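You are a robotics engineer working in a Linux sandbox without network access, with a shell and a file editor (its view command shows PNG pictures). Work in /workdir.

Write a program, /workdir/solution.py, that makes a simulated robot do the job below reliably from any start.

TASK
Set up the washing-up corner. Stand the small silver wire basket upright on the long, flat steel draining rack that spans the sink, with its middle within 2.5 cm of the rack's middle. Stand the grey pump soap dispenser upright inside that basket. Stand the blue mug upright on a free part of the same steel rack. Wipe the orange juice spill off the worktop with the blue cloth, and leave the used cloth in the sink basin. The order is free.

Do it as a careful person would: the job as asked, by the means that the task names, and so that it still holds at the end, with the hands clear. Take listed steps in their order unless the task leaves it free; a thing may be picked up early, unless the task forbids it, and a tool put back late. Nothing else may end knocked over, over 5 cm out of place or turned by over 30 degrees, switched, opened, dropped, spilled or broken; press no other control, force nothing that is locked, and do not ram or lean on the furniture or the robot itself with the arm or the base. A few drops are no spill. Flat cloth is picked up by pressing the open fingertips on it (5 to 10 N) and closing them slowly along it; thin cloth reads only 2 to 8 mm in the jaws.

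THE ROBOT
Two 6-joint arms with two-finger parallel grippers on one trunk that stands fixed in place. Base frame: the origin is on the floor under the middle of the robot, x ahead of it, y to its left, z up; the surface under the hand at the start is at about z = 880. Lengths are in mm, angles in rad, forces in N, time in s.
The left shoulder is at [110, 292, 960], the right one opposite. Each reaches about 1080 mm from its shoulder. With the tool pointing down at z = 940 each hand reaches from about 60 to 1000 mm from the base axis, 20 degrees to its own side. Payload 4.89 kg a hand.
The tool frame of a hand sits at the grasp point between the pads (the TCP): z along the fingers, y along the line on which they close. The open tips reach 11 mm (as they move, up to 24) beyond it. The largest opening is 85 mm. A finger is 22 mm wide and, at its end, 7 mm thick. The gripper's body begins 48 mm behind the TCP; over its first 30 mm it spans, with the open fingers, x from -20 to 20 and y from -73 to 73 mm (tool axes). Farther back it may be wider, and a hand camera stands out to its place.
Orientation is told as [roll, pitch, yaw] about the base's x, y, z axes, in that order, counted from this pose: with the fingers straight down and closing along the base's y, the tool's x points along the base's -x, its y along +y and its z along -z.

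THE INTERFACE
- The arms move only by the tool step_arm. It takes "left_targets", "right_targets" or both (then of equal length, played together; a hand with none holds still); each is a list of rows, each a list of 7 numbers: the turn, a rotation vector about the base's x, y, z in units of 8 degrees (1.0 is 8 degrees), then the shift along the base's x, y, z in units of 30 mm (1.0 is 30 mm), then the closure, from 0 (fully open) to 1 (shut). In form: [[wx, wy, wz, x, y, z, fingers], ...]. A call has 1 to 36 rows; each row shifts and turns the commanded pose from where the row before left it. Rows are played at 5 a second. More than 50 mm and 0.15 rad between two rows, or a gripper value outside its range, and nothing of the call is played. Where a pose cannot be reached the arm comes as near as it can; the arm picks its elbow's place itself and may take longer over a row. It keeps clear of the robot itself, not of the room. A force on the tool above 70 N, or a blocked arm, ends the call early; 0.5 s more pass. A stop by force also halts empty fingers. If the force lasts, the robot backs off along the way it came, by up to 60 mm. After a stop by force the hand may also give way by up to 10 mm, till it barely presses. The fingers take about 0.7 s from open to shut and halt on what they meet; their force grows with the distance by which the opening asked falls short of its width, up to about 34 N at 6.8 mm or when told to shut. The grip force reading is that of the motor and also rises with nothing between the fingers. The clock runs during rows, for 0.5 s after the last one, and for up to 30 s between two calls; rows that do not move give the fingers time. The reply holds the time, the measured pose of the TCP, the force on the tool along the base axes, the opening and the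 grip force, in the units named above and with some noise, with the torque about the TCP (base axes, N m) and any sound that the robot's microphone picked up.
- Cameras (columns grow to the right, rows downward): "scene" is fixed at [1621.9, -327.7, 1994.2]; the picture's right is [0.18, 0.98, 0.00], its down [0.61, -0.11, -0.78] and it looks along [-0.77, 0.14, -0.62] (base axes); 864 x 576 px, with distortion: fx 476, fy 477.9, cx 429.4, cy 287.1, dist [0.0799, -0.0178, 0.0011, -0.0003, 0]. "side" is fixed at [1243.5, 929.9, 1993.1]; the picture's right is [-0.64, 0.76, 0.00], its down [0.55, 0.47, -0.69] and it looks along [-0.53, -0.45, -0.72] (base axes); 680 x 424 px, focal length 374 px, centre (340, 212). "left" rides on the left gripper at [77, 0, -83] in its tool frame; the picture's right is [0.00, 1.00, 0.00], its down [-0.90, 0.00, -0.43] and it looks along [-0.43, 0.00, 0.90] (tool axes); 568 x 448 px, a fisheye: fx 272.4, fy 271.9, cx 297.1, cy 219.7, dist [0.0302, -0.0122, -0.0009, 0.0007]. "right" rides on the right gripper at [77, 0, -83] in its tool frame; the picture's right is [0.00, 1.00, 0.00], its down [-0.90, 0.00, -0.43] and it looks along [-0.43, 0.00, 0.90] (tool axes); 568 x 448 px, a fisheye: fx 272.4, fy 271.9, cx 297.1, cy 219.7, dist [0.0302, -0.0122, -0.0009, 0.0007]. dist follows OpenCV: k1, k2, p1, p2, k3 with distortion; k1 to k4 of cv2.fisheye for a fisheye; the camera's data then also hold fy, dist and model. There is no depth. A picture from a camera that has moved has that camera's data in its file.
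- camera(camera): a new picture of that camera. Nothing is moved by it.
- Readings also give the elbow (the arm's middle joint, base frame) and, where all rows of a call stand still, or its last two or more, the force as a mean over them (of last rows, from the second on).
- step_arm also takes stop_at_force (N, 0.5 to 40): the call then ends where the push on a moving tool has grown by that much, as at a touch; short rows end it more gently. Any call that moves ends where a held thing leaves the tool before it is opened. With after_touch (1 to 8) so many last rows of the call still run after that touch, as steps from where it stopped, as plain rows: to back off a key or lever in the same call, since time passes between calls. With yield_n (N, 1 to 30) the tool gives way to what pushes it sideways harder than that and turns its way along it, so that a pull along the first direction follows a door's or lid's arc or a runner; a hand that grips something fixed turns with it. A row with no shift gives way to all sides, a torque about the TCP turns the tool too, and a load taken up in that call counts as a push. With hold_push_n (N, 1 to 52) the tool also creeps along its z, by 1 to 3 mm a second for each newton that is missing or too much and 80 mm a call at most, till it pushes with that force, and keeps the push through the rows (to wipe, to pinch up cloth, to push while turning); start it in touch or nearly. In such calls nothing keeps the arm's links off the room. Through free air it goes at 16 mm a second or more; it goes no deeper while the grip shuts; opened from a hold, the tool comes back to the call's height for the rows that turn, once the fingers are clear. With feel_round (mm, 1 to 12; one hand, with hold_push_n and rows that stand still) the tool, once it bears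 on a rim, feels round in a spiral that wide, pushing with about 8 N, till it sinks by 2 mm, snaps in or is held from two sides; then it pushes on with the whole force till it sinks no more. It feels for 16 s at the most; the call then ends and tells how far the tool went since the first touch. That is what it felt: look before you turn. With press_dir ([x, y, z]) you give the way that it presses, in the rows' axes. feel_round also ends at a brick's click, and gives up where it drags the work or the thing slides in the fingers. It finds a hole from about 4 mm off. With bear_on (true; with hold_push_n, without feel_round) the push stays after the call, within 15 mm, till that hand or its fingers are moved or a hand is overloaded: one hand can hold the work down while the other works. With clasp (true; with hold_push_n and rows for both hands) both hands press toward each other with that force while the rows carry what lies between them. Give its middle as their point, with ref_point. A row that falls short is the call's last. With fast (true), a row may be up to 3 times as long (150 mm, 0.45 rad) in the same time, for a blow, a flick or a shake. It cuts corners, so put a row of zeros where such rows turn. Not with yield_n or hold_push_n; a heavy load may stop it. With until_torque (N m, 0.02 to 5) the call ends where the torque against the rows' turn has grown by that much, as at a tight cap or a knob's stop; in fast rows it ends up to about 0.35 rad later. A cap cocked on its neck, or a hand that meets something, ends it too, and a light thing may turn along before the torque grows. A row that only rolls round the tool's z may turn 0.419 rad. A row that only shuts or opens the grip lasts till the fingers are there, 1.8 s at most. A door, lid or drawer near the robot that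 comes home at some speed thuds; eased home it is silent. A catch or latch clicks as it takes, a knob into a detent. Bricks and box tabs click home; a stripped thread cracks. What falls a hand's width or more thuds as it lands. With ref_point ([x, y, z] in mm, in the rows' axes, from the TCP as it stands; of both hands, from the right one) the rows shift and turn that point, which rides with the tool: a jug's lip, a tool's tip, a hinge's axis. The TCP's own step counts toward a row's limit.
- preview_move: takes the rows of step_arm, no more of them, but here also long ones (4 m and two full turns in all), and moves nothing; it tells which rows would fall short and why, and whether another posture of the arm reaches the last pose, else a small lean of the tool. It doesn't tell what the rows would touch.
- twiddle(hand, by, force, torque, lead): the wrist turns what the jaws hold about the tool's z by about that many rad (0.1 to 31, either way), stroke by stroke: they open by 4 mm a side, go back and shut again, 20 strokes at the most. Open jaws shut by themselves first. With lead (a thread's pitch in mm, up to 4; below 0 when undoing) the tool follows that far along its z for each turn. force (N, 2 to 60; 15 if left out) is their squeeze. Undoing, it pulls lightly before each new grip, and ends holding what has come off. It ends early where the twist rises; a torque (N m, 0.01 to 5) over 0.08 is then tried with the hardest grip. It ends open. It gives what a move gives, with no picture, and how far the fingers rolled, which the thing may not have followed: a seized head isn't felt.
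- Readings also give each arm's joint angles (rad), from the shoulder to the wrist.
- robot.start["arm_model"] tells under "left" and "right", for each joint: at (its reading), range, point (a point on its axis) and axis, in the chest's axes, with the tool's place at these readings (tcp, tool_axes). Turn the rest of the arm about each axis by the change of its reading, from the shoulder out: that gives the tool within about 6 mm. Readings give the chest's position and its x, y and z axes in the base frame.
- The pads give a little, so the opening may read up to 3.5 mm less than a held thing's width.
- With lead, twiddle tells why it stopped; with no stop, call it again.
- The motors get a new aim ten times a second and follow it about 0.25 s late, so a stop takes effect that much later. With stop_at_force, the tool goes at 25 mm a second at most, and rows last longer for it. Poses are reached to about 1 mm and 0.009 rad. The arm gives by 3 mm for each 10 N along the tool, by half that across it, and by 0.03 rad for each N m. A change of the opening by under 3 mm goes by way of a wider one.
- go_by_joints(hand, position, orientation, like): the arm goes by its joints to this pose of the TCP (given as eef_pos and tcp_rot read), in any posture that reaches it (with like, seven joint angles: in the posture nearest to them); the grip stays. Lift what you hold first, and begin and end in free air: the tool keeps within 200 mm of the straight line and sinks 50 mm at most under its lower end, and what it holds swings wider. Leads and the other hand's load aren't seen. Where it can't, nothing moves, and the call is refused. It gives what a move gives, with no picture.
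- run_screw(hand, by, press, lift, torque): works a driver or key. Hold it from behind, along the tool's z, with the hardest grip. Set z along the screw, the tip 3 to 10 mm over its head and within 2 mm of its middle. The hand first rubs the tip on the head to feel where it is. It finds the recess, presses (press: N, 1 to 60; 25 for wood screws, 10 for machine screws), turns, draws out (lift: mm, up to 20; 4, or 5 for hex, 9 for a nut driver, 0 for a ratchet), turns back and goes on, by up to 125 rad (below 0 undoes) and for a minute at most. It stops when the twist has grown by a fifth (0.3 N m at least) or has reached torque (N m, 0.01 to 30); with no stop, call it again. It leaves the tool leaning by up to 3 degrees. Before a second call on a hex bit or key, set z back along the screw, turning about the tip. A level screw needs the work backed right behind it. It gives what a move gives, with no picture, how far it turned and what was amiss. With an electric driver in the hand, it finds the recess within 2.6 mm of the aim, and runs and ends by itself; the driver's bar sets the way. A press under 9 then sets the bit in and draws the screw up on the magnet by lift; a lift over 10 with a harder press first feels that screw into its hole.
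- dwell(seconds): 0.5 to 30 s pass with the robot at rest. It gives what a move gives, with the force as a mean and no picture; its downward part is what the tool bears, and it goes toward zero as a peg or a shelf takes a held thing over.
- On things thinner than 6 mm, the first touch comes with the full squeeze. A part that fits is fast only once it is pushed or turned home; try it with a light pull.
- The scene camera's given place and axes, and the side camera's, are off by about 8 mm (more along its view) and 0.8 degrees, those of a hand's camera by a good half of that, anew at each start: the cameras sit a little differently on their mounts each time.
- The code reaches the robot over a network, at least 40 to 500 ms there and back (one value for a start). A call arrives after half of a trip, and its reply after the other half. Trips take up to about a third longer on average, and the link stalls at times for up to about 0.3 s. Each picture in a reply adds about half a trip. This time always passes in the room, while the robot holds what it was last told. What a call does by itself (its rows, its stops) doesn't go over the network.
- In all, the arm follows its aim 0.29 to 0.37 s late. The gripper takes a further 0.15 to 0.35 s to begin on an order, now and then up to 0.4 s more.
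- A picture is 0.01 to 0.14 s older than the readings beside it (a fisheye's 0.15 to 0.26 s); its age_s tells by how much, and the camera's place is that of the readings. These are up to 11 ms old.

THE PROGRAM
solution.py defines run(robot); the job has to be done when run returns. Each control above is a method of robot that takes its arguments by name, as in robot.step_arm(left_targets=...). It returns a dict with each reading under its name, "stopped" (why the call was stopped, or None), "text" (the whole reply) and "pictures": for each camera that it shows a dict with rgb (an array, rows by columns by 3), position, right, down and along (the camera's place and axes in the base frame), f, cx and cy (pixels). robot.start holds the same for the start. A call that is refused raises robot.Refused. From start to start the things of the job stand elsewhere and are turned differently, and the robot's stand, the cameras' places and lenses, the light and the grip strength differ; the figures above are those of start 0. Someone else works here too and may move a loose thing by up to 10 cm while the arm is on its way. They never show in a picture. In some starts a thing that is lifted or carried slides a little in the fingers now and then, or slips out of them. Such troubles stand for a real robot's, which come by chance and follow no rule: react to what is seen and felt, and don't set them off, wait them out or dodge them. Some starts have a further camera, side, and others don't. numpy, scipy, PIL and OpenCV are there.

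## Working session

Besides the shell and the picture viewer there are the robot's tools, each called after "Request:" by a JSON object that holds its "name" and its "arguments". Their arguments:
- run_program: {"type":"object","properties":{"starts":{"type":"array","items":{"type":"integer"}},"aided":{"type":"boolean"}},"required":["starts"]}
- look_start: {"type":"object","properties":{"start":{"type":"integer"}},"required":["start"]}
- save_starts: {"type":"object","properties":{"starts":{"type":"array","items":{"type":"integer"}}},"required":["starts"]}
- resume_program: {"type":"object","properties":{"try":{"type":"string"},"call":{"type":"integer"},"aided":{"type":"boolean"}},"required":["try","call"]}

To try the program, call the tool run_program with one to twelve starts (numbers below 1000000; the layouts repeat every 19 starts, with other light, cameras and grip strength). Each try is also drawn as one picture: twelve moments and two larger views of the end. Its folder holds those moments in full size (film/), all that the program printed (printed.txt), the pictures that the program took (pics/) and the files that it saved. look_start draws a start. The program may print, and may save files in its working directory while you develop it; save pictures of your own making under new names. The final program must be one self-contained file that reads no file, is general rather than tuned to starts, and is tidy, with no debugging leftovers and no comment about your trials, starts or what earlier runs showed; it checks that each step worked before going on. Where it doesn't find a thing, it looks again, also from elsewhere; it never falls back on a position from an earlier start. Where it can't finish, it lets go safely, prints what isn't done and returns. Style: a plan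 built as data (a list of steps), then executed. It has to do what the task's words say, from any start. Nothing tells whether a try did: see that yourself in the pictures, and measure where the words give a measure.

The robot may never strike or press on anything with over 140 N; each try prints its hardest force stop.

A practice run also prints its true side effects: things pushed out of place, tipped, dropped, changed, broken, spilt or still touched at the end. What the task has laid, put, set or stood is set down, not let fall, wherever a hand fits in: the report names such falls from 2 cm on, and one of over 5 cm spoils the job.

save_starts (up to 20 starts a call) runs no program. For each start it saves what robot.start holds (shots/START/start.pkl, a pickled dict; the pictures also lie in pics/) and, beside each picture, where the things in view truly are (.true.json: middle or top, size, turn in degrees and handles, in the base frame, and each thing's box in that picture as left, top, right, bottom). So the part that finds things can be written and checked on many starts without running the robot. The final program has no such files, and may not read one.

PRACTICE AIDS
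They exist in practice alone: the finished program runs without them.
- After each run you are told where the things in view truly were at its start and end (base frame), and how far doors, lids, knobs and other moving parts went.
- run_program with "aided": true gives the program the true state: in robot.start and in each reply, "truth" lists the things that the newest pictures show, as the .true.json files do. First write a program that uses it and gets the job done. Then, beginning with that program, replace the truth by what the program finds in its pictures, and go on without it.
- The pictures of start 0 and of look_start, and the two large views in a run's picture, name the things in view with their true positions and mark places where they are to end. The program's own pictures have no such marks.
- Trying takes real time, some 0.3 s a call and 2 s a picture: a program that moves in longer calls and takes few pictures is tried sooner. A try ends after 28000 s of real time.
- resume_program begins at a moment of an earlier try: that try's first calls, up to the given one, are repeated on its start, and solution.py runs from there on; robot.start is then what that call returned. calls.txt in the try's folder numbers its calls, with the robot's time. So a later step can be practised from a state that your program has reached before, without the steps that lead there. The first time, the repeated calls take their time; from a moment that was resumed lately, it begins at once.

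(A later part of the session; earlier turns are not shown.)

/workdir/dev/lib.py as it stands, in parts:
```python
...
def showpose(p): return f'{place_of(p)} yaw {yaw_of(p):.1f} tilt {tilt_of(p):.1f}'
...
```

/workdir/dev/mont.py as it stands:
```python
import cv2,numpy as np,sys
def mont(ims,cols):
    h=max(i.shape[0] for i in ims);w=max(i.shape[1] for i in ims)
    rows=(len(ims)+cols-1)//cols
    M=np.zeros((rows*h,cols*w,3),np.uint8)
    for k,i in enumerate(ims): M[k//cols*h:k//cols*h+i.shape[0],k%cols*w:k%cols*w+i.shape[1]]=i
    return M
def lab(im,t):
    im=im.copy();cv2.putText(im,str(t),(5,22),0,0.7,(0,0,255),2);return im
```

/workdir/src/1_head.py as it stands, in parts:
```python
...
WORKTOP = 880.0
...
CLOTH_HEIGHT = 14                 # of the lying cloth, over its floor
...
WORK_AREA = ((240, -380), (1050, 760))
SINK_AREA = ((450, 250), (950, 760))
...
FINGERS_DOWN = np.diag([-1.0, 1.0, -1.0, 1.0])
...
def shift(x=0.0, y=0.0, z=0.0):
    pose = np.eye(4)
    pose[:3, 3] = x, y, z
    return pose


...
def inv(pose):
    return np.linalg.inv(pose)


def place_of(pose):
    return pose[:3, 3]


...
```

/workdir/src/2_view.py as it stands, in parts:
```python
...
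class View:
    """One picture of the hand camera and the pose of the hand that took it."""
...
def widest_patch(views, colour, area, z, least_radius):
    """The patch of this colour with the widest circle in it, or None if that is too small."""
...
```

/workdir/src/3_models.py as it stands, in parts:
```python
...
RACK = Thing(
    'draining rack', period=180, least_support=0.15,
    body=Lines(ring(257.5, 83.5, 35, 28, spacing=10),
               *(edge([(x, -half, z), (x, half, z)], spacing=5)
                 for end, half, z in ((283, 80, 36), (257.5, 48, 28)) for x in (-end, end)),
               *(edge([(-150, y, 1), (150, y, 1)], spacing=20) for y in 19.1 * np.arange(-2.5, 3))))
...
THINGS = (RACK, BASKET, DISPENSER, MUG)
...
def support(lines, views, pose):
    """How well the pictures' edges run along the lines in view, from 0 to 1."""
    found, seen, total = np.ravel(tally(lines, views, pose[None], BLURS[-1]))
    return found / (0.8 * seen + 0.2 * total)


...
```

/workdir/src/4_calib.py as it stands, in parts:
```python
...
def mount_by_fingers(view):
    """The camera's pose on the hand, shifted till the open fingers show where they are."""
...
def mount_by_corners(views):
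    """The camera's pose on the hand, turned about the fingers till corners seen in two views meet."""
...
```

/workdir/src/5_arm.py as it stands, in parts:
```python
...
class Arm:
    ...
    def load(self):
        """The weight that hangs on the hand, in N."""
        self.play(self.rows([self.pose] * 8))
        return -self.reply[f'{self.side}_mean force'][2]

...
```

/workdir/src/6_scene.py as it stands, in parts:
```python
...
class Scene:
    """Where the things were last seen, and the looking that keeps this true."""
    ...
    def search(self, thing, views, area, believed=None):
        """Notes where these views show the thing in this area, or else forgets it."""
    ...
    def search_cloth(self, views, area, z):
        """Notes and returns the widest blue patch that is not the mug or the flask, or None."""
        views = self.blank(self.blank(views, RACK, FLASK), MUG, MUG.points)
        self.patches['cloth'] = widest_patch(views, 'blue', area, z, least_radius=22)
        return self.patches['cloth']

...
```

```bash
cd /workdir; ls runs | grep 011; ls runs/011_start104 runs/011_start104/film; cat runs/011_start104/printed.txt; head -5 runs/011_start104/calls.txt; cmp solution.py runs/011_start104/solution.py && echo same; cp solution.py dev/solution_011.py
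```

```text
011_start100
011_start101
011_start102
011_start103
011_start104
011_start105
011_start106
011_start107
011_start108
011_start109
011_start110
011_start111
runs/011_start104:
calls.txt
film
film.png
pics
printed.txt
solution.py

runs/011_start104/film:
00_0s.png
01_25s.png
02_68s.png
03_92s.png
04_116s.png
05_147s.png
06_198s.png
07_249s.png
08_312s.png
09_390s.png
10_517s.png
11_628s.png
stand the mug on a free part of the rack: the mug is not properly between the fingers
stand the mug on a free part of the rack: stopped in row 2 (left hand): the held thing left the tool; the commanded pose is now the measured one
wipe the spill off with the cloth: the cloth is no longer where it was
1 4.2 s step_arm
2 5.4 s step_arm
3 6.5 s step_arm
4 8.1 s step_arm
5 9.3 s step_arm
same
```

View /workdir/runs/011_start104/film.png

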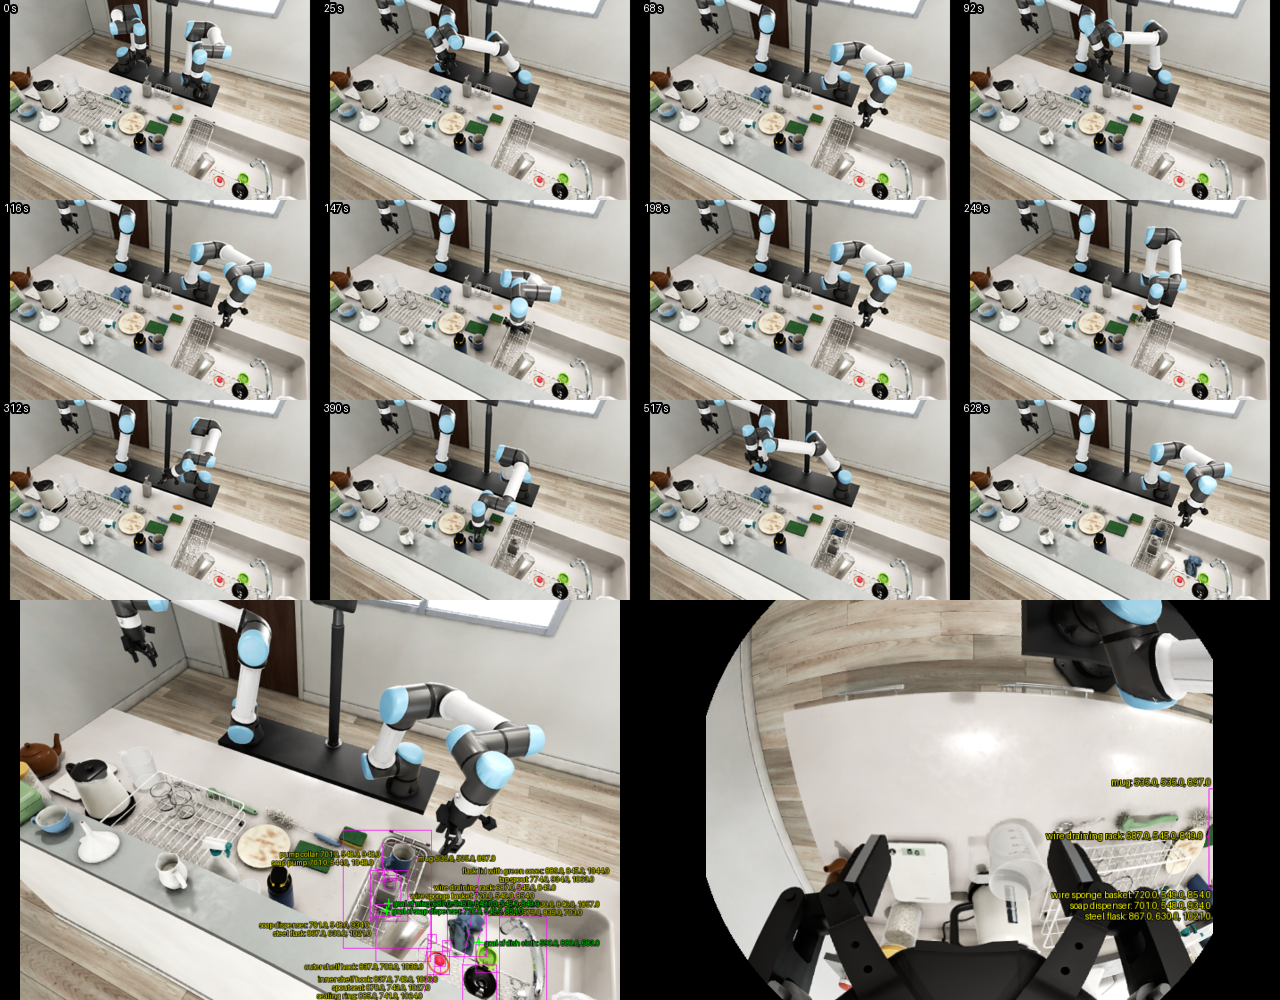

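```bash
cd /workdir; python - <<'E'
import cv2,glob,numpy as np
rows=[]
for r in sorted(glob.glob('runs/011_*')):
    F=sorted(glob.glob(r+'/film/*.png'));a,b=cv2.imread(F[0]),cv2.imread(F[-1])
    if not rows: print(a.shape)
    h,w=a.shape[:2]
    c=lambda im: cv2.resize(im[int(.36*h):int(.98*h),int(.36*w):int(.82*w)],(300,270),interpolation=cv2.INTER_CUBIC)
    im=np.hstack([c(a),c(b)]);cv2.putText(im,r[-3:],(4,20),0,.7,(0,0,255),2);rows.append(im)
cv2.imwrite('v/ends.png',np.vstack([np.hstack(rows[i:i+3]) for i in range(0,12,3)]))
E
ls runs/011_start104/pics | tr '\n' ' ' | cut -c1-1800; echo; awk '{print $1,$2,$4}' runs/011_start104/calls.txt | grep camera | tr '\n' ';'
```

```text
(400, 640, 3)
000_left.json 000_left.png 000_right.json 000_right.png 000_scene.json 000_scene.png 000_side.json 000_side.png 007_left.json 007_left.png 011_left.json 011_left.png 015_left.json 015_left.png 018_left.json 018_left.png 022_left.json 022_left.png 026_left.json 026_left.png 032_left.json 032_left.png 037_left.json 037_left.png 045_left.json 045_left.png 049_left.json 049_left.png 053_left.json 053_left.png 056_left.json 056_left.png 060_left.json 060_left.png 064_left.json 064_left.png 069_left.json 069_left.png 074_left.json 074_left.png 082_left.json 082_left.png 085_left.json 085_left.png 089_left.json 089_left.png 092_left.json 092_left.png 096_left.json 096_left.png 099_left.json 099_left.png 104_left.json 104_left.png 108_left.json 108_left.png 115_left.json 115_left.png 119_left.json 119_left.png 122_left.json 122_left.png 126_left.json 126_left.png 129_left.json 129_left.png 132_left.json 132_left.png 137_left.json 137_left.png 142_left.json 142_left.png 146_left.json 146_left.png 151_left.json 151_left.png 158_left.json 158_left.png 161_left.json 161_left.png 166_left.json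 166_left.png 170_left.json 170_left.png 172_left.json 172_left.png 174_left.json 174_left.png 176_left.json 176_left.png 190_left.json 190_left.png 194_left.json 194_left.png 199_left.json 199_left.png 203_left.json 203_left.png 210_left.json 210_left.png 212_left.json 212_left.png 214_left.json 214_left.png 220_left.json 220_left.png 223_left.json 223_left.png 225_left.json 225_left.png 237_left.json 237_left.png 241_left.json 241_left.png 247_left.json 247_left.png 251_left.json 251_left.png 258_left.json 258_left.png 260_left.json 260_left.png 276_left.json 276_left.png 280_left.json 280_left.png 287_left.json 287_left.png 289_left.json 289_left.png 294_left.json 294_left.png 297_left.json 

6 9.6 camera;9 13.6 camera;12 17.9 camera;15 22.2 camera;18 26.1 camera;21 31.6 camera;25 57.4 camera;29 62.9 camera;35 75.5 camera;38 80.4 camera;41 85.7 camera;44 90.0 camera;47 93.9 camera;50 99.4 camera;54 105.6 camera;58 111.2 camera;64 123.5 camera;67 127.3 camera;70 131.6 camera;73 135.9 camera;76 139.3 camera;79 141.9 camera;83 148.2 camera;87 153.7 camera;93 165.8 camera;96 169.7 camera;99 174.1 camera;102 178.4 camera;105 182.3 camera;108 187.8 camera;112 194.2 camera;116 199.8 camera;120 208.6 camera;124 214.3 camera;130 229.7 camera;132 232.5 camera;137 241.7 camera;140 248.8 camera;142 252.4 camera;144 255.0 camera;146 257.5 camera;158 279.0 camera;162 284.5 camera;166 295.3 camera;170 300.9 camera;176 311.8 camera;178 316.3 camera;180 319.4 camera;185 328.9 camera;188 334.6 camera;190 337.9 camera;201 356.2 camera;205 361.3 camera;210 371.8 camera;214 377.0 camera;220 390.3 camera;222 392.7 camera;237 415.4 camera;241 420.6 camera;247 434.5 camera;249 436.9 camera;254 445.7 camera;257 450.8 camera;259 453.7 camera;270 473.8 camera;274 479.4 camera;279 492.1 camera;283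 497.2 camera;288 510.7 camera;290 515.0 camera;296 520.7 camera;300 525.8 camera;305 539.3 camera;307 543.6 camera;312 557.2 camera;314 561.2 camera;327 589.3 camera;329 592.9 camera;338 617.6 camera;342 622.3 camera;346 627.8 camera;
```

View /workdir/v/ends.png

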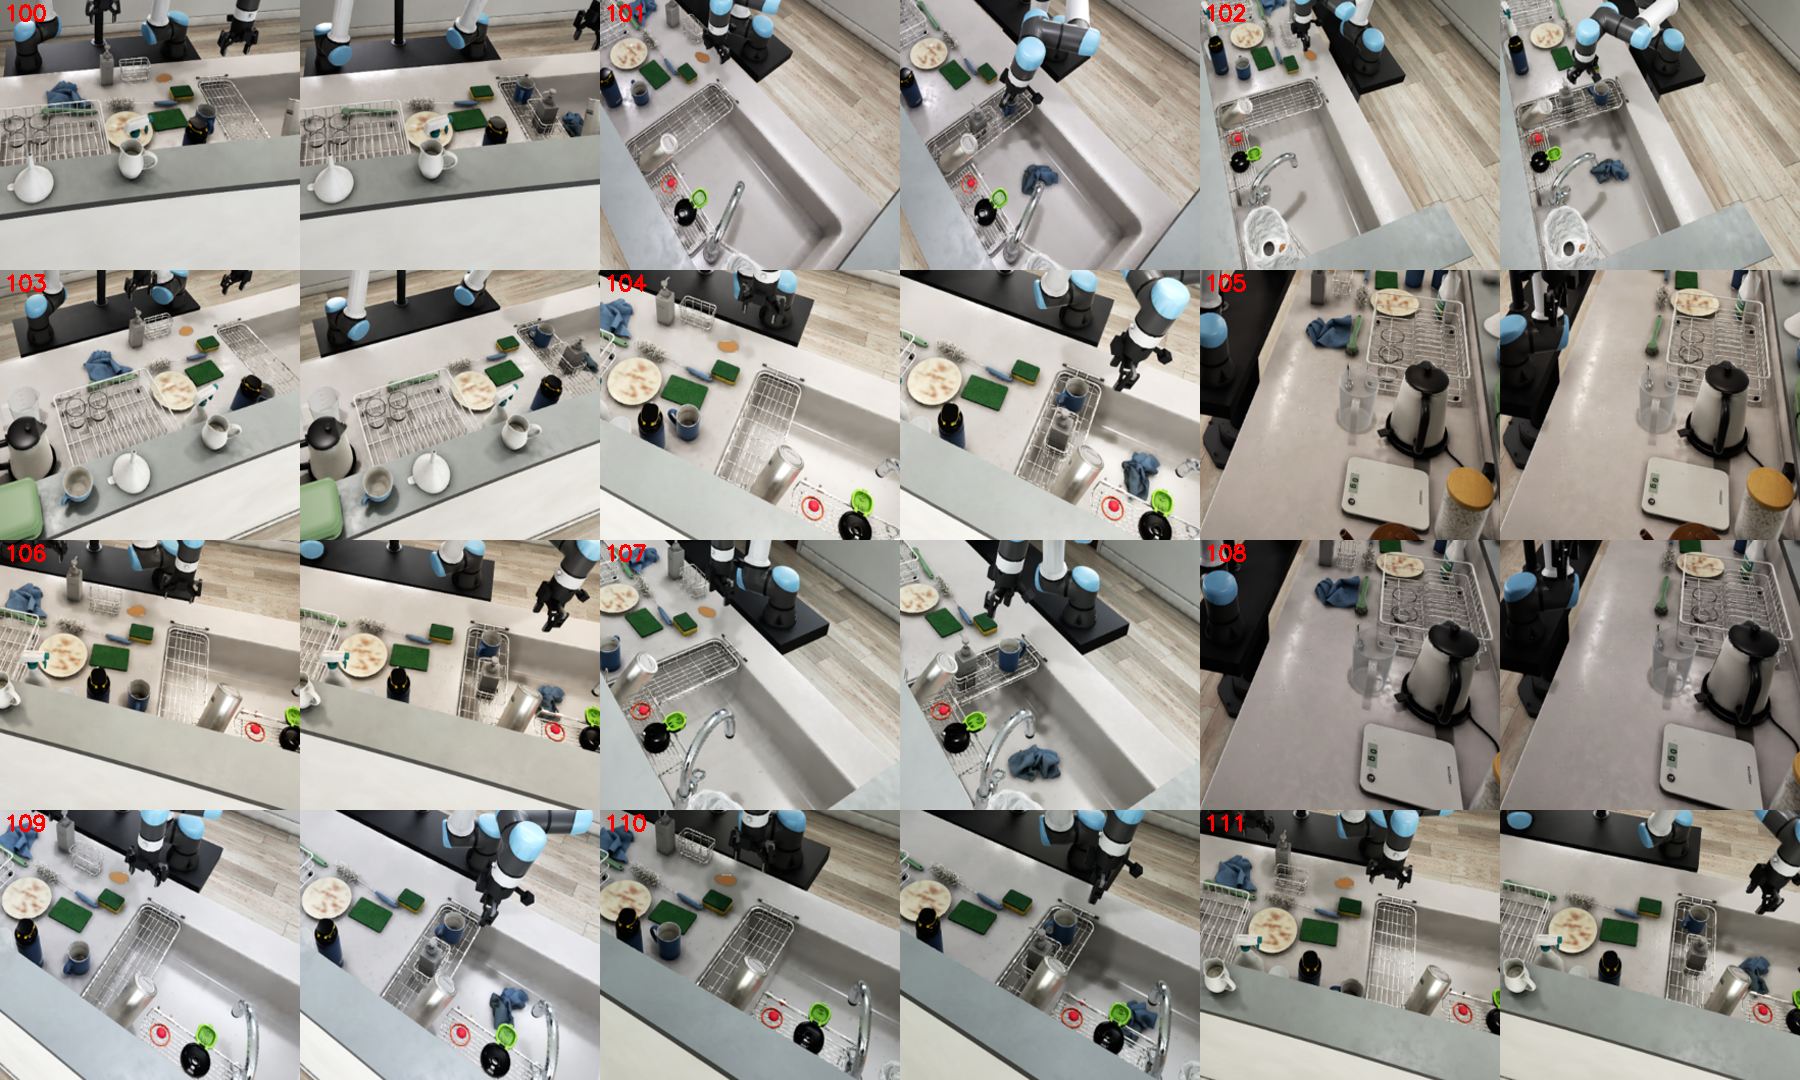

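```bash
cd /workdir; cat runs/011_start104/pics/007_left.json; echo; cat >> dev/lib.py <<'E'
import json
def jsonviews(run,calibrate=True):
    run=f'/workdir/runs/{run}';F=sorted(glob.glob(run+'/pics/*_left.png'));P=[]
    for f in F:
        p=json.load(open(f[:-3]+'json'));p['rgb']=cv2.imread(f)[...,::-1]
        C=shift(*p['position']);C[:3,:3]=Rotation.from_matrix(np.transpose([p[k] for k in ('right','down','along')])).as_matrix();P.append((p,C,f))
    H0=shift(*place_of(P[0][1]))@FINGERS_DOWN@shift(-77,0,83);m=inv(H0)@P[0][1]
    V=[]
    for p,C,f in P[1:]:
        v=View(p,C@inv(m),85.,m);v.file=f;V.append(v)
    if calibrate:
        m=mount_by_fingers(V[0])
        for v in V: v.mount=m
        m=mount_by_corners(V[:6]);W=[]
        for v in V:
            w=View(v.picture,v.hand,85.,m);w.file=v.file;W.append(w)
        V=W
    return V
E
cd dev; cat > c1.py <<'E'
from lib import *
V=jsonviews('011_start104')
print(place_of(V[0].mount))
for i,v in enumerate(V): print(i,os.path.basename(v.file)[:3],showpose(v.hand))
class A: pass
for k in (0,8,16,24):
    S=Scene(A());views=V[k:k+6]
    for th in THINGS:
        S.search(th,views,SINK_AREA if th is RACK else WORK_AREA)
        print(k,th.name,showpose(S.poses[th]) if th in S.poses else None, support(th.body,views,S.poses[th]) if th in S.poses else '')
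    c=S.search_cloth(views,WORK_AREA,WORKTOP+CLOTH_HEIGHT);s=widest_patch(views,'orange',WORK_AREA,WORKTOP,15)
    print(c and c.middle,s and (s.middle,len(s.cells)*9))
cv2.imwrite('/workdir/v/c1.png',np.vstack([np.hstack([v.rgb[...,::-1] for v in V[i:i+3]]) for i in (0,3)]))
E
python c1.py
```

```text
{"position": [386.8, 518.5, 1331.1], "right": [0.0012, 1.0, 0.0016], "down": [0.983, -0.0014, 0.1834], "along": [0.1834, 0.0013, -0.983], "f": 272.4, "cx": 297.1, "cy": 219.7, "fy": 271.9, "dist": [0.0302, -0.0122, -0.0009, 0.0007], "model": "fisheye", "age_s": 0.188}
[ 84.    4.1 -86.6]
0 007 [ 439.8  518.6 1231. ] yaw 0.0 tilt 165.1
1 011 [ 671.1  429.6 1230.3] yaw 0.4 tilt 155.1
2 015 [ 640.3  199.4 1230.3] yaw -44.6 tilt 169.7
3 018 [ 451.1  188.6 1230. ] yaw -90.0 tilt 179.9
4 022 [ 480.1  -30.  1231.5] yaw -89.9 tilt 155.1
5 026 [ 429.5  -81.  1231.9] yaw 0.2 tilt 165.0
6 032 [ 747.   539.4 1195.4] yaw -0.3 tilt 165.1
7 037 [ 645.6  648.3 1229.7] yaw -70.1 tilt 169.7
8 045 [ 370.7  609.7 1232.2] yaw -0.1 tilt 165.0
9 049 [ 600.9  519.1 1230.5] yaw -0.1 tilt 154.8
10 053 [ 569.8  288.7 1230.7] yaw -45.1 tilt 169.7
11 056 [ 380.9  279.4 1231. ] yaw -90.0 tilt 179.6
12 060 [ 410.4   59.6 1232. ] yaw -89.8 tilt 154.6
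13 064 [ 360.3    9.7 1230.7] yaw -0.1 tilt 164.7
14 069 [ 744.8  539.3 1195.5] yaw 0.3 tilt 165.1
15 074 [ 644.9  648.5 1229.8] yaw -70.0 tilt 170.3
16 082 [ 500.7  449.5 1229.9] yaw 0.3 tilt 164.7
17 085 [ 690.1  371.7 1230. ] yaw -0.3 tilt 157.1
18 089 [ 699.2  129.5 1229.5] yaw -45.0 tilt 170.2
19 092 [ 510.   119.6 1231.2] yaw -90.4 tilt 179.5
20 096 [ 534.   -64.8 1230.5] yaw -90.0 tilt 159.3
21 099 [ 531.2  -66.6 1228.7] yaw -86.6 tilt 159.6
22 104 [ 744.7  540.4 1195.3] yaw 0.1 tilt 165.0
23 108 [ 643.9  648.2 1230.3] yaw -70.2 tilt 170.3
24 115 [ 440.5  518.9 1231.4] yaw 0.3 tilt 165.0
25 119 [ 670.4  428.7 1230.8] yaw 0.0 tilt 154.7
26 122 [ 640.6  199.2 1230.3] yaw -45.0 tilt 170.2
27 126 [ 450.1  189.4 1230.3] yaw -90.1 tilt 179.5
28 129 [ 480.1  -31.3 1230.7] yaw -90.3 tilt 155.0
29 132 [ 430.6  -81.2 1230.2] yaw 0.2 tilt 165.1
30 137 [ 746.1  540.7 1194.8] yaw -0.2 tilt 164.9
31 142 [ 644.7  649.1 1229.8] yaw -69.7 tilt 170.1
32 146 [ 378.7  137.8 1194.8] yaw 0.2 tilt 165.0
33 151 [ 281.1  233.1 1230.4] yaw -70.2 tilt 170.1
34 158 [ 346.7  142.3 1023.4] yaw -88.3 tilt 179.7
35 161 [354.6 142.9 999.7] yaw -89.3 tilt 179.6
36 166 [ 353.8  139.6 1032.1] yaw -89.8 tilt 179.8
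37 170 [ 575.1  453.5 1036.3] yaw 1.6 tilt 176.4
38 172 [ 693.   579.9 1032.6] yaw 1.1 tilt 177.0
39 174 [ 691.1  581.4 1040. ] yaw 1.2 tilt 178.3
40 176 [ 694.7  582.  1034.2] yaw 1.2 tilt 176.4
41 190 [ 744.4  540.7 1195. ] yaw -0.2 tilt 164.7
42 194 [ 644.1  650.1 1229.7] yaw -70.3 tilt 169.6
43 199 [ 427.5   13.5 1195.7] yaw -0.0 tilt 165.0
44 203 [ 332.2  108.6 1229.5] yaw -70.0 tilt 170.1
45 210 [ 367.7  146.1 1114. ] yaw -89.0 tilt 135.1
46 212 [ 371.9   93.3 1061.7] yaw -91.9 tilt 135.1
47 214 [ 370.5   63.5 1032.7] yaw -91.5 tilt 135.0
48 220 [ 370.9   30.1 1076.9] yaw -88.1 tilt 135.2
49 223 [ 583.1  415.1 1075.8] yaw 1.8 tilt 135.4
50 225 [ 694.5  548.4 1076.3] yaw 0.6 tilt 136.1
51 237 [ 668.7  543.  1214.3] yaw 0.2 tilt 179.9
52 241 [ 661.6  649.  1230.4] yaw -70.0 tilt 170.1
53 247 [ 741.5  313.7 1214.6] yaw 0.4 tilt 179.8
54 251 [ 732.1  408.6 1229.4] yaw -70.2 tilt 170.1
55 258 [ 770.8  319.1 1014.5] yaw -73.3 tilt 179.5
56 260 [769.6 319.1 992.1] yaw -72.8 tilt 179.8
57 276 [ 743.4  314.9 1213.4] yaw -0.2 tilt 179.9
58 280 [ 734.3  409.9 1229.8] yaw -70.1 tilt 169.8
59 287 [ 760.1  339.2 1014.1] yaw -99.9 tilt 179.8
60 289 [762.3 337.4 991.9] yaw -99.9 tilt 179.5
61 294 [ 762.7  337.8 1024.3] yaw -100.4 tilt 179.7
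62 297 [ 414.4  415.4 1021.9] yaw -39.7 tilt 178.8
63 299 [ 521.3  546.2 1024.3] yaw -39.7 tilt 179.2
64 311 [ 582.6  540.3 1195.7] yaw 0.1 tilt 164.9
65 315 [ 481.   648.2 1229.9] yaw -70.0 tilt 170.0
66 321 [ 434.9 -194.  1214.5] yaw -0.0 tilt 179.8
67 325 [ 424.1 -104.  1229.9] yaw -69.9 tilt 170.1
68 330 [ 453.8 -193.3 1025.7] yaw -0.4 tilt 180.0
69 332 [ 456.6 -192.2  948.8] yaw 0.1 tilt 179.5
70 339 [ 430.6 -197.3 1213.6] yaw 0.1 tilt 179.9
71 343 [ 420.1 -109.  1229.6] yaw -70.1 tilt 170.3
72 348 [ 457.  -193.1 1024.7] yaw -0.0 tilt 179.8
73 350 [ 459.  -193.8  949.3] yaw -0.1 tilt 179.7
74 356 [ 458.2 -194.  1126.1] yaw 0.0 tilt 179.8
75 358 [ 366.   243.5 1126.5] yaw -0.0 tilt 179.8
76 372 [ 383.6  573.1 1191. ] yaw 0.3 tilt 179.7
77 374 [ 592.6  825.4 1191.8] yaw -0.0 tilt 171.6
78 384 [ 650.9  820.6 1194.8] yaw -0.1 tilt 165.3
79 388 [ 747.1  540.5 1194.8] yaw 0.3 tilt 164.9
80 392 [ 645.4  648.9 1230. ] yaw -70.0 tilt 169.8
0 draining rack [688.1 544.4 849. ] yaw 0.2 tilt 0.0 0.19326339155369632
0 wire basket [318.4 142.3 880. ] yaw -90.4 tilt 0.0 0.22663186783965936
0 soap dispenser [370.3  19.6 880. ] yaw 179.2 tilt 0.0 0.34953860137118714
0 mug [770.4 318.2 880. ] yaw -85.0 tilt 0.0 0.4813132988370008
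[ 459. -188.  894.] (array([396., 301., 880.]), 1827)
8 draining rack [681.  544.3 849. ] yaw 0.2 tilt 0.0 0.18669836258694542
8 wire basket [318.4 142.1 880. ] yaw -90.1 tilt 0.0 0.18503123134931343
8 soap dispenser [370.4  19.3 880. ] yaw 179.5 tilt 0.0 0.3293482884826289
8 mug [770.6 317.9 880. ] yaw -80.0 tilt 0.0 0.42467785760234217
[ 465. -188.  894.] None
16 draining rack [687.8 545.  849. ] yaw 0.2 tilt 0.0 0.1541195563798482
16 wire basket [319.5 143.  880. ] yaw -90.4 tilt 0.0 0.2772583737179552
16 soap dispenser [370.5  19.6 880. ] yaw 179.8 tilt 0.0 0.3922191706437817
16 mug [770.8 317.5 880. ] yaw -90.0 tilt 0.0 0.5172081990680337
[ 459. -188.  894.] None
24 draining rack [688.3 544.4 849. ] yaw 0.4 tilt 0.0 0.17946316260327203
24 wire basket [318.3 142.7 880. ] yaw -89.9 tilt 0.0 0.22668354508367047
24 soap dispenser [370.4  19.6 880. ] yaw 179.7 tilt 0.0 0.3461891726919977
24 mug [770.8 318.1 880. ] yaw -85.0 tilt 0.0 0.47456095606180326
[ 459. -188.  894.] (array([387., 295., 880.]), 2367)
```

View /workdir/v/c1.png

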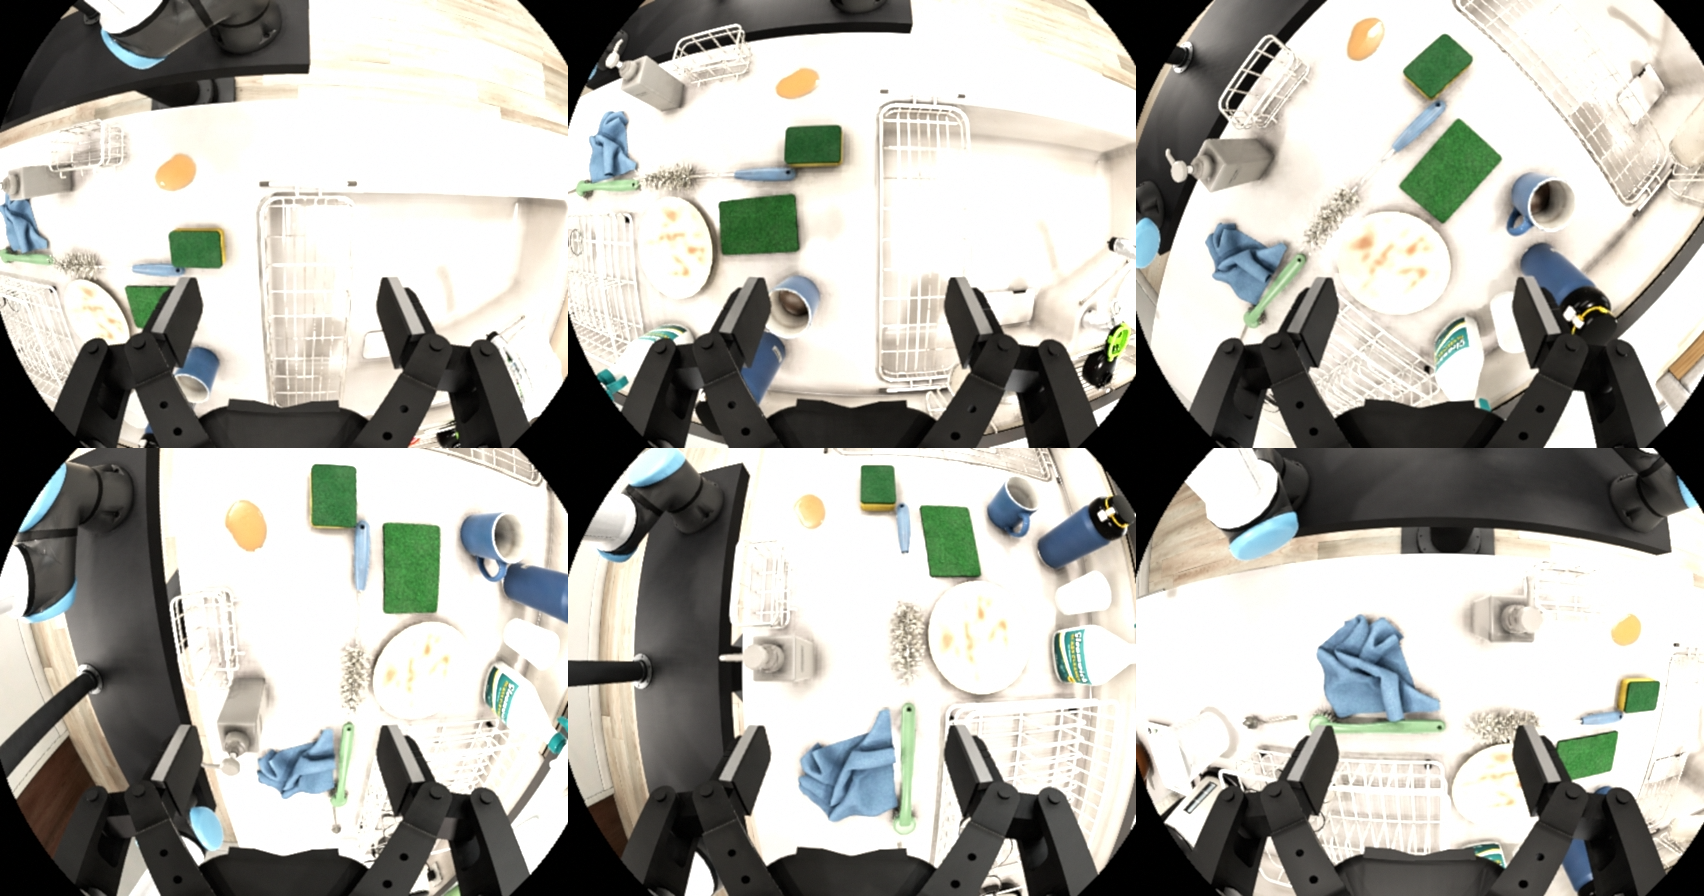

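```bash
cd /workdir/dev; cat > c2.py <<'E'
from lib import *
V=jsonviews('011_start104',False)
I=(54,55,56,57,59,60,68,69,73,75,76,78)
ims=[lab(V[i].rgb[...,::-1].copy(),str(i)) for i in I]
cv2.imwrite('/workdir/v/c1.png',cv2.resize(np.vstack([np.hstack(ims[i:i+4]) for i in (0,4,8)]),None,fx=.8,fy=.8,interpolation=cv2.INTER_AREA))
E
python c2.py; sed -n 218,236p ../runs/011_start104/calls.txt
```

```text
218 382.1 s step_arm
219 390.0 s step_arm
220 390.3 s camera
221 392.4 s step_arm
222 392.7 s camera
223 394.3 s step_arm
224 395.5 s step_arm
225 396.8 s step_arm
226 399.5 s step_arm
227 401.5 s step_arm
228 403.8 s step_arm
229 404.7 s step_arm
230 406.6 s step_arm
231 408.4 s step_arm
232 410.1 s step_arm
233 410.4 s preview_move
234 410.6 s preview_move
235 413.7 s step_arm
236 414.9 s step_arm
```

View /workdir/v/c1.png

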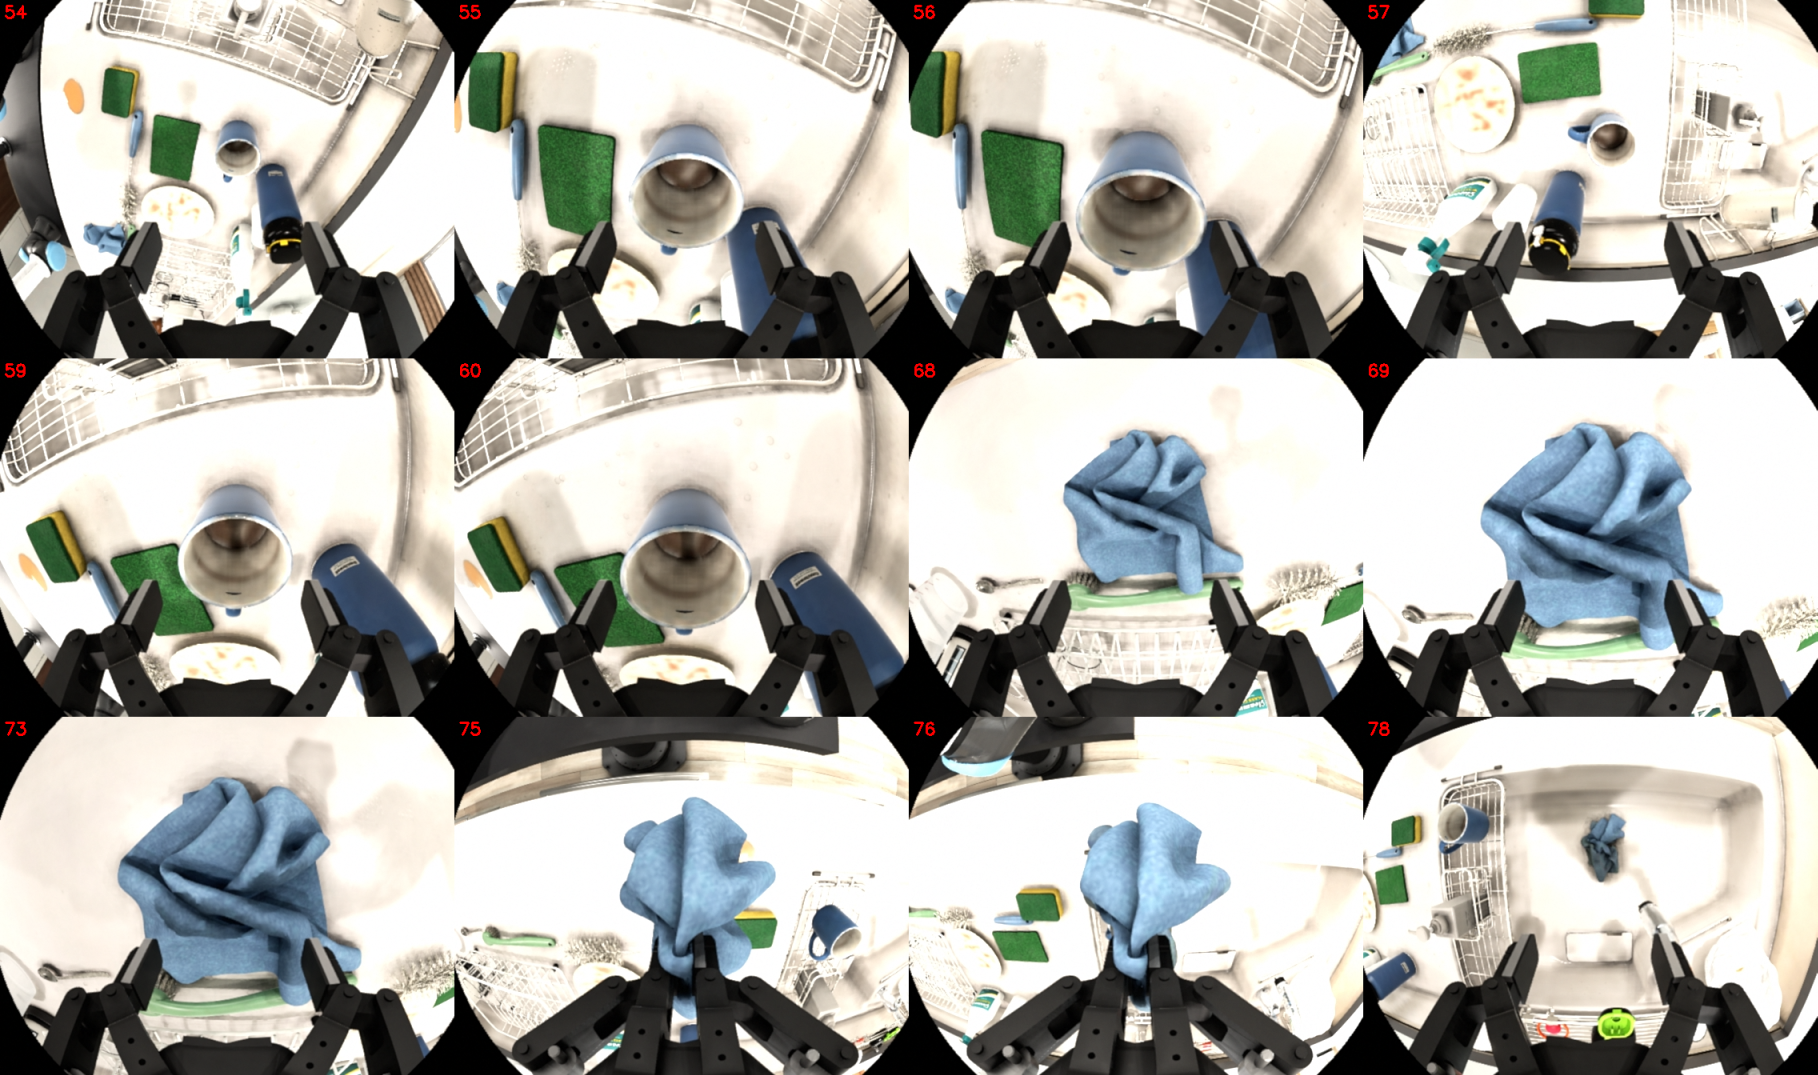

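Request:
{"name": "save_starts", "arguments": {"starts": [1000,1001,1002,1003,1004,1005,1006,1007,1008,1009,1010,1011,1012,1013,1014,1015,1016,1017,1018,1019]}}

```text
shots/1000: start.pkl, pics/000_scene.true.json, pics/000_right.true.json, pics/000_left.true.json, pics/000_side.true.json
shots/1001: start.pkl, pics/000_scene.true.json, pics/000_right.true.json, pics/000_left.true.json, pics/000_side.true.json
shots/1002: start.pkl, pics/000_scene.true.json, pics/000_right.true.json, pics/000_left.true.json, pics/000_side.true.json
shots/1003: start.pkl, pics/000_scene.true.json, pics/000_right.true.json, pics/000_left.true.json, pics/000_side.true.json
shots/1004: start.pkl, pics/000_scene.true.json, pics/000_right.true.json, pics/000_left.true.json, pics/000_side.true.json
shots/1005: start.pkl, pics/000_scene.true.json, pics/000_right.true.json, pics/000_left.true.json, pics/000_side.true.json
shots/1006: start.pkl, pics/000_scene.true.json, pics/000_right.true.json, pics/000_left.true.json, pics/000_side.true.json
shots/1007: start.pkl, pics/000_scene.true.json, pics/000_right.true.json, pics/000_left.true.json, pics/000_side.true.json
shots/1008: start.pkl, pics/000_scene.true.json, pics/000_right.true.json, pics/000_left.true.json, pics/000_side.true.json
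shots/1009: start.pkl, pics/000_scene.true.json, pics/000_right.true.json, pics/000_left.true.json, pics/000_side.true.json
shots/1010: start.pkl, pics/000_scene.true.json, pics/000_right.true.json, pics/000_left.true.json, pics/000_side.true.json
shots/1011: start.pkl, pics/000_scene.true.json, pics/000_right.true.json, pics/000_left.true.json, pics/000_side.true.json
shots/1012: start.pkl, pics/000_scene.true.json, pics/000_right.true.json, pics/000_left.true.json, pics/000_side.true.json
shots/1013: start.pkl, pics/000_scene.true.json, pics/000_right.true.json, pics/000_left.true.json, pics/000_side.true.json
shots/1014: start.pkl, pics/000_scene.true.json, pics/000_right.true.json, pics/000_left.true.json, pics/000_side.true.json
shots/1015: start.pkl, pics/000_scene.true.json, pics/000_right.true.json, pics/000_left.true.json, pics/000_side.true.json
shots/1016: start.pkl, pics/000_scene.true.json, pics/000_right.true.json, pics/000_left.true.json, pics/000_side.true.json
shots/1017: start.pkl, pics/000_scene.true.json, pics/000_right.true.json, pics/000_left.true.json, pics/000_side.true.json
shots/1018: start.pkl, pics/000_scene.true.json, pics/000_right.true.json, pics/000_left.true.json, pics/000_side.true.json
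shots/1019: start.pkl, pics/000_scene.true.json, pics/000_right.true.json, pics/000_left.true.json, pics/000_side.true.json
```

Request:
{"name": "save_starts", "arguments": {"starts": [1020,1021,1022,1023,1024,1025,1026,1027,1028,1029,1030,1031,1032,1033,1034,1035,1036,1037,1038,1039]}}

```text
shots/1020: start.pkl, pics/000_scene.true.json, pics/000_right.true.json, pics/000_left.true.json, pics/000_side.true.json
shots/1021: start.pkl, pics/000_scene.true.json, pics/000_right.true.json, pics/000_left.true.json, pics/000_side.true.json
shots/1022: start.pkl, pics/000_scene.true.json, pics/000_right.true.json, pics/000_left.true.json, pics/000_side.true.json
shots/1023: start.pkl, pics/000_scene.true.json, pics/000_right.true.json, pics/000_left.true.json, pics/000_side.true.json
shots/1024: start.pkl, pics/000_scene.true.json, pics/000_right.true.json, pics/000_left.true.json, pics/000_side.true.json
shots/1025: start.pkl, pics/000_scene.true.json, pics/000_right.true.json, pics/000_left.true.json, pics/000_side.true.json
shots/1026: start.pkl, pics/000_scene.true.json, pics/000_right.true.json, pics/000_left.true.json, pics/000_side.true.json
shots/1027: start.pkl, pics/000_scene.true.json, pics/000_right.true.json, pics/000_left.true.json, pics/000_side.true.json
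shots/1028: start.pkl, pics/000_scene.true.json, pics/000_right.true.json, pics/000_left.true.json, pics/000_side.true.json
shots/1029: start.pkl, pics/000_scene.true.json, pics/000_right.true.json, pics/000_left.true.json, pics/000_side.true.json
shots/1030: start.pkl, pics/000_scene.true.json, pics/000_right.true.json, pics/000_left.true.json, pics/000_side.true.json
shots/1031: start.pkl, pics/000_scene.true.json, pics/000_right.true.json, pics/000_left.true.json, pics/000_side.true.json
shots/1032: start.pkl, pics/000_scene.true.json, pics/000_right.true.json, pics/000_left.true.json, pics/000_side.true.json
shots/1033: start.pkl, pics/000_scene.true.json, pics/000_right.true.json, pics/000_left.true.json, pics/000_side.true.json
shots/1034: start.pkl, pics/000_scene.true.json, pics/000_right.true.json, pics/000_left.true.json, pics/000_side.true.json
shots/1035: start.pkl, pics/000_scene.true.json, pics/000_right.true.json, pics/000_left.true.json, pics/000_side.true.json
shots/1036: start.pkl, pics/000_scene.true.json, pics/000_right.true.json, pics/000_left.true.json, pics/000_side.true.json
shots/1037: start.pkl, pics/000_scene.true.json, pics/000_right.true.json, pics/000_left.true.json, pics/000_side.true.json
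shots/1038: start.pkl, pics/000_scene.true.json, pics/000_right.true.json, pics/000_left.true.json, pics/000_side.true.json
shots/1039: start.pkl, pics/000_scene.true.json, pics/000_right.true.json, pics/000_left.true.json, pics/000_side.true.json
```

Request:
{"name": "save_starts", "arguments": {"starts": [1040,1041,1042,1043,1044,1045,1046,1047,1048,1049,1050,1051,1052,1053,1054,1055,1056,1057,1058,1059]}}

```text
shots/1040: start.pkl, pics/000_scene.true.json, pics/000_right.true.json, pics/000_left.true.json, pics/000_side.true.json
shots/1041: start.pkl, pics/000_scene.true.json, pics/000_right.true.json, pics/000_left.true.json, pics/000_side.true.json
shots/1042: start.pkl, pics/000_scene.true.json, pics/000_right.true.json, pics/000_left.true.json, pics/000_side.true.json
shots/1043: start.pkl, pics/000_scene.true.json, pics/000_right.true.json, pics/000_left.true.json, pics/000_side.true.json
shots/1044: start.pkl, pics/000_scene.true.json, pics/000_right.true.json, pics/000_left.true.json, pics/000_side.true.json
shots/1045: start.pkl, pics/000_scene.true.json, pics/000_right.true.json, pics/000_left.true.json, pics/000_side.true.json
shots/1046: start.pkl, pics/000_scene.true.json, pics/000_right.true.json, pics/000_left.true.json, pics/000_side.true.json
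shots/1047: start.pkl, pics/000_scene.true.json, pics/000_right.true.json, pics/000_left.true.json, pics/000_side.true.json
shots/1048: start.pkl, pics/000_scene.true.json, pics/000_right.true.json, pics/000_left.true.json, pics/000_side.true.json
shots/1049: start.pkl, pics/000_scene.true.json, pics/000_right.true.json, pics/000_left.true.json, pics/000_side.true.json
shots/1050: start.pkl, pics/000_scene.true.json, pics/000_right.true.json, pics/000_left.true.json, pics/000_side.true.json
shots/1051: start.pkl, pics/000_scene.true.json, pics/000_right.true.json, pics/000_left.true.json, pics/000_side.true.json
shots/1052: start.pkl, pics/000_scene.true.json, pics/000_right.true.json, pics/000_left.true.json, pics/000_side.true.json
shots/1053: start.pkl, pics/000_scene.true.json, pics/000_right.true.json, pics/000_left.true.json, pics/000_side.true.json
shots/1054: start.pkl, pics/000_scene.true.json, pics/000_right.true.json, pics/000_left.true.json, pics/000_side.true.json
shots/1055: start.pkl, pics/000_scene.true.json, pics/000_right.true.json, pics/000_left.true.json, pics/000_side.true.json
shots/1056: start.pkl, pics/000_scene.true.json, pics/000_right.true.json, pics/000_left.true.json, pics/000_side.true.json
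shots/1057: start.pkl, pics/000_scene.true.json, pics/000_right.true.json, pics/000_left.true.json, pics/000_side.true.json
shots/1058: start.pkl, pics/000_scene.true.json, pics/000_right.true.json, pics/000_left.true.json, pics/000_side.true.json
shots/1059: start.pkl, pics/000_scene.true.json, pics/000_right.true.json, pics/000_left.true.json, pics/000_side.true.json
```

Request:
{"name": "save_starts", "arguments": {"starts": [1060,1061,1062,1063,1064,1065,1066,1067,1068,1069,1070,1071,1072,1073,1074,1075,1076,1077,1078,1079]}}

```text
shots/1060: start.pkl, pics/000_scene.true.json, pics/000_right.true.json, pics/000_left.true.json, pics/000_side.true.json
shots/1061: start.pkl, pics/000_scene.true.json, pics/000_right.true.json, pics/000_left.true.json, pics/000_side.true.json
shots/1062: start.pkl, pics/000_scene.true.json, pics/000_right.true.json, pics/000_left.true.json, pics/000_side.true.json
shots/1063: start.pkl, pics/000_scene.true.json, pics/000_right.true.json, pics/000_left.true.json, pics/000_side.true.json
shots/1064: start.pkl, pics/000_scene.true.json, pics/000_right.true.json, pics/000_left.true.json, pics/000_side.true.json
shots/1065: start.pkl, pics/000_scene.true.json, pics/000_right.true.json, pics/000_left.true.json, pics/000_side.true.json
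shots/1066: start.pkl, pics/000_scene.true.json, pics/000_right.true.json, pics/000_left.true.json, pics/000_side.true.json
shots/1067: start.pkl, pics/000_scene.true.json, pics/000_right.true.json, pics/000_left.true.json, pics/000_side.true.json
shots/1068: start.pkl, pics/000_scene.true.json, pics/000_right.true.json, pics/000_left.true.json, pics/000_side.true.json
shots/1069: start.pkl, pics/000_scene.true.json, pics/000_right.true.json, pics/000_left.true.json, pics/000_side.true.json
shots/1070: start.pkl, pics/000_scene.true.json, pics/000_right.true.json, pics/000_left.true.json, pics/000_side.true.json
shots/1071: start.pkl, pics/000_scene.true.json, pics/000_right.true.json, pics/000_left.true.json, pics/000_side.true.json
shots/1072: start.pkl, pics/000_scene.true.json, pics/000_right.true.json, pics/000_left.true.json, pics/000_side.true.json
shots/1073: start.pkl, pics/000_scene.true.json, pics/000_right.true.json, pics/000_left.true.json, pics/000_side.true.json
shots/1074: start.pkl, pics/000_scene.true.json, pics/000_right.true.json, pics/000_left.true.json, pics/000_side.true.json
shots/1075: start.pkl, pics/000_scene.true.json, pics/000_right.true.json, pics/000_left.true.json, pics/000_side.true.json
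shots/1076: start.pkl, pics/000_scene.true.json, pics/000_right.true.json, pics/000_left.true.json, pics/000_side.true.json
shots/1077: start.pkl, pics/000_scene.true.json, pics/000_right.true.json, pics/000_left.true.json, pics/000_side.true.json
shots/1078: start.pkl, pics/000_scene.true.json, pics/000_right.true.json, pics/000_left.true.json, pics/000_side.true.json
shots/1079: start.pkl, pics/000_scene.true.json, pics/000_right.true.json, pics/000_left.true.json, pics/000_side.true.json
```

Request:
{"name": "save_starts", "arguments": {"starts": [1080,1081,1082,1083,1084,1085,1086,1087,1088,1089,1090,1091,1092,1093,1094,1095,1096,1097,1098,1099]}}

```text
shots/1080: start.pkl, pics/000_scene.true.json, pics/000_right.true.json, pics/000_left.true.json, pics/000_side.true.json
shots/1081: start.pkl, pics/000_scene.true.json, pics/000_right.true.json, pics/000_left.true.json, pics/000_side.true.json
shots/1082: start.pkl, pics/000_scene.true.json, pics/000_right.true.json, pics/000_left.true.json, pics/000_side.true.json
shots/1083: start.pkl, pics/000_scene.true.json, pics/000_right.true.json, pics/000_left.true.json, pics/000_side.true.json
shots/1084: start.pkl, pics/000_scene.true.json, pics/000_right.true.json, pics/000_left.true.json, pics/000_side.true.json
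shots/1085: start.pkl, pics/000_scene.true.json, pics/000_right.true.json, pics/000_left.true.json, pics/000_side.true.json
shots/1086: start.pkl, pics/000_scene.true.json, pics/000_right.true.json, pics/000_left.true.json, pics/000_side.true.json
shots/1087: start.pkl, pics/000_scene.true.json, pics/000_right.true.json, pics/000_left.true.json, pics/000_side.true.json
shots/1088: start.pkl, pics/000_scene.true.json, pics/000_right.true.json, pics/000_left.true.json, pics/000_side.true.json
shots/1089: start.pkl, pics/000_scene.true.json, pics/000_right.true.json, pics/000_left.true.json, pics/000_side.true.json
shots/1090: start.pkl, pics/000_scene.true.json, pics/000_right.true.json, pics/000_left.true.json, pics/000_side.true.json
shots/1091: start.pkl, pics/000_scene.true.json, pics/000_right.true.json, pics/000_left.true.json, pics/000_side.true.json
shots/1092: start.pkl, pics/000_scene.true.json, pics/000_right.true.json, pics/000_left.true.json, pics/000_side.true.json
shots/1093: start.pkl, pics/000_scene.true.json, pics/000_right.true.json, pics/000_left.true.json, pics/000_side.true.json
shots/1094: start.pkl, pics/000_scene.true.json, pics/000_right.true.json, pics/000_left.true.json, pics/000_side.true.json
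shots/1095: start.pkl, pics/000_scene.true.json, pics/000_right.true.json, pics/000_left.true.json, pics/000_side.true.json
shots/1096: start.pkl, pics/000_scene.true.json, pics/000_right.true.json, pics/000_left.true.json, pics/000_side.true.json
shots/1097: start.pkl, pics/000_scene.true.json, pics/000_right.true.json, pics/000_left.true.json, pics/000_side.true.json
shots/1098: start.pkl, pics/000_scene.true.json, pics/000_right.true.json, pics/000_left.true.json, pics/000_side.true.json
shots/1099: start.pkl, pics/000_scene.true.json, pics/000_right.true.json, pics/000_left.true.json, pics/000_side.true.json
```

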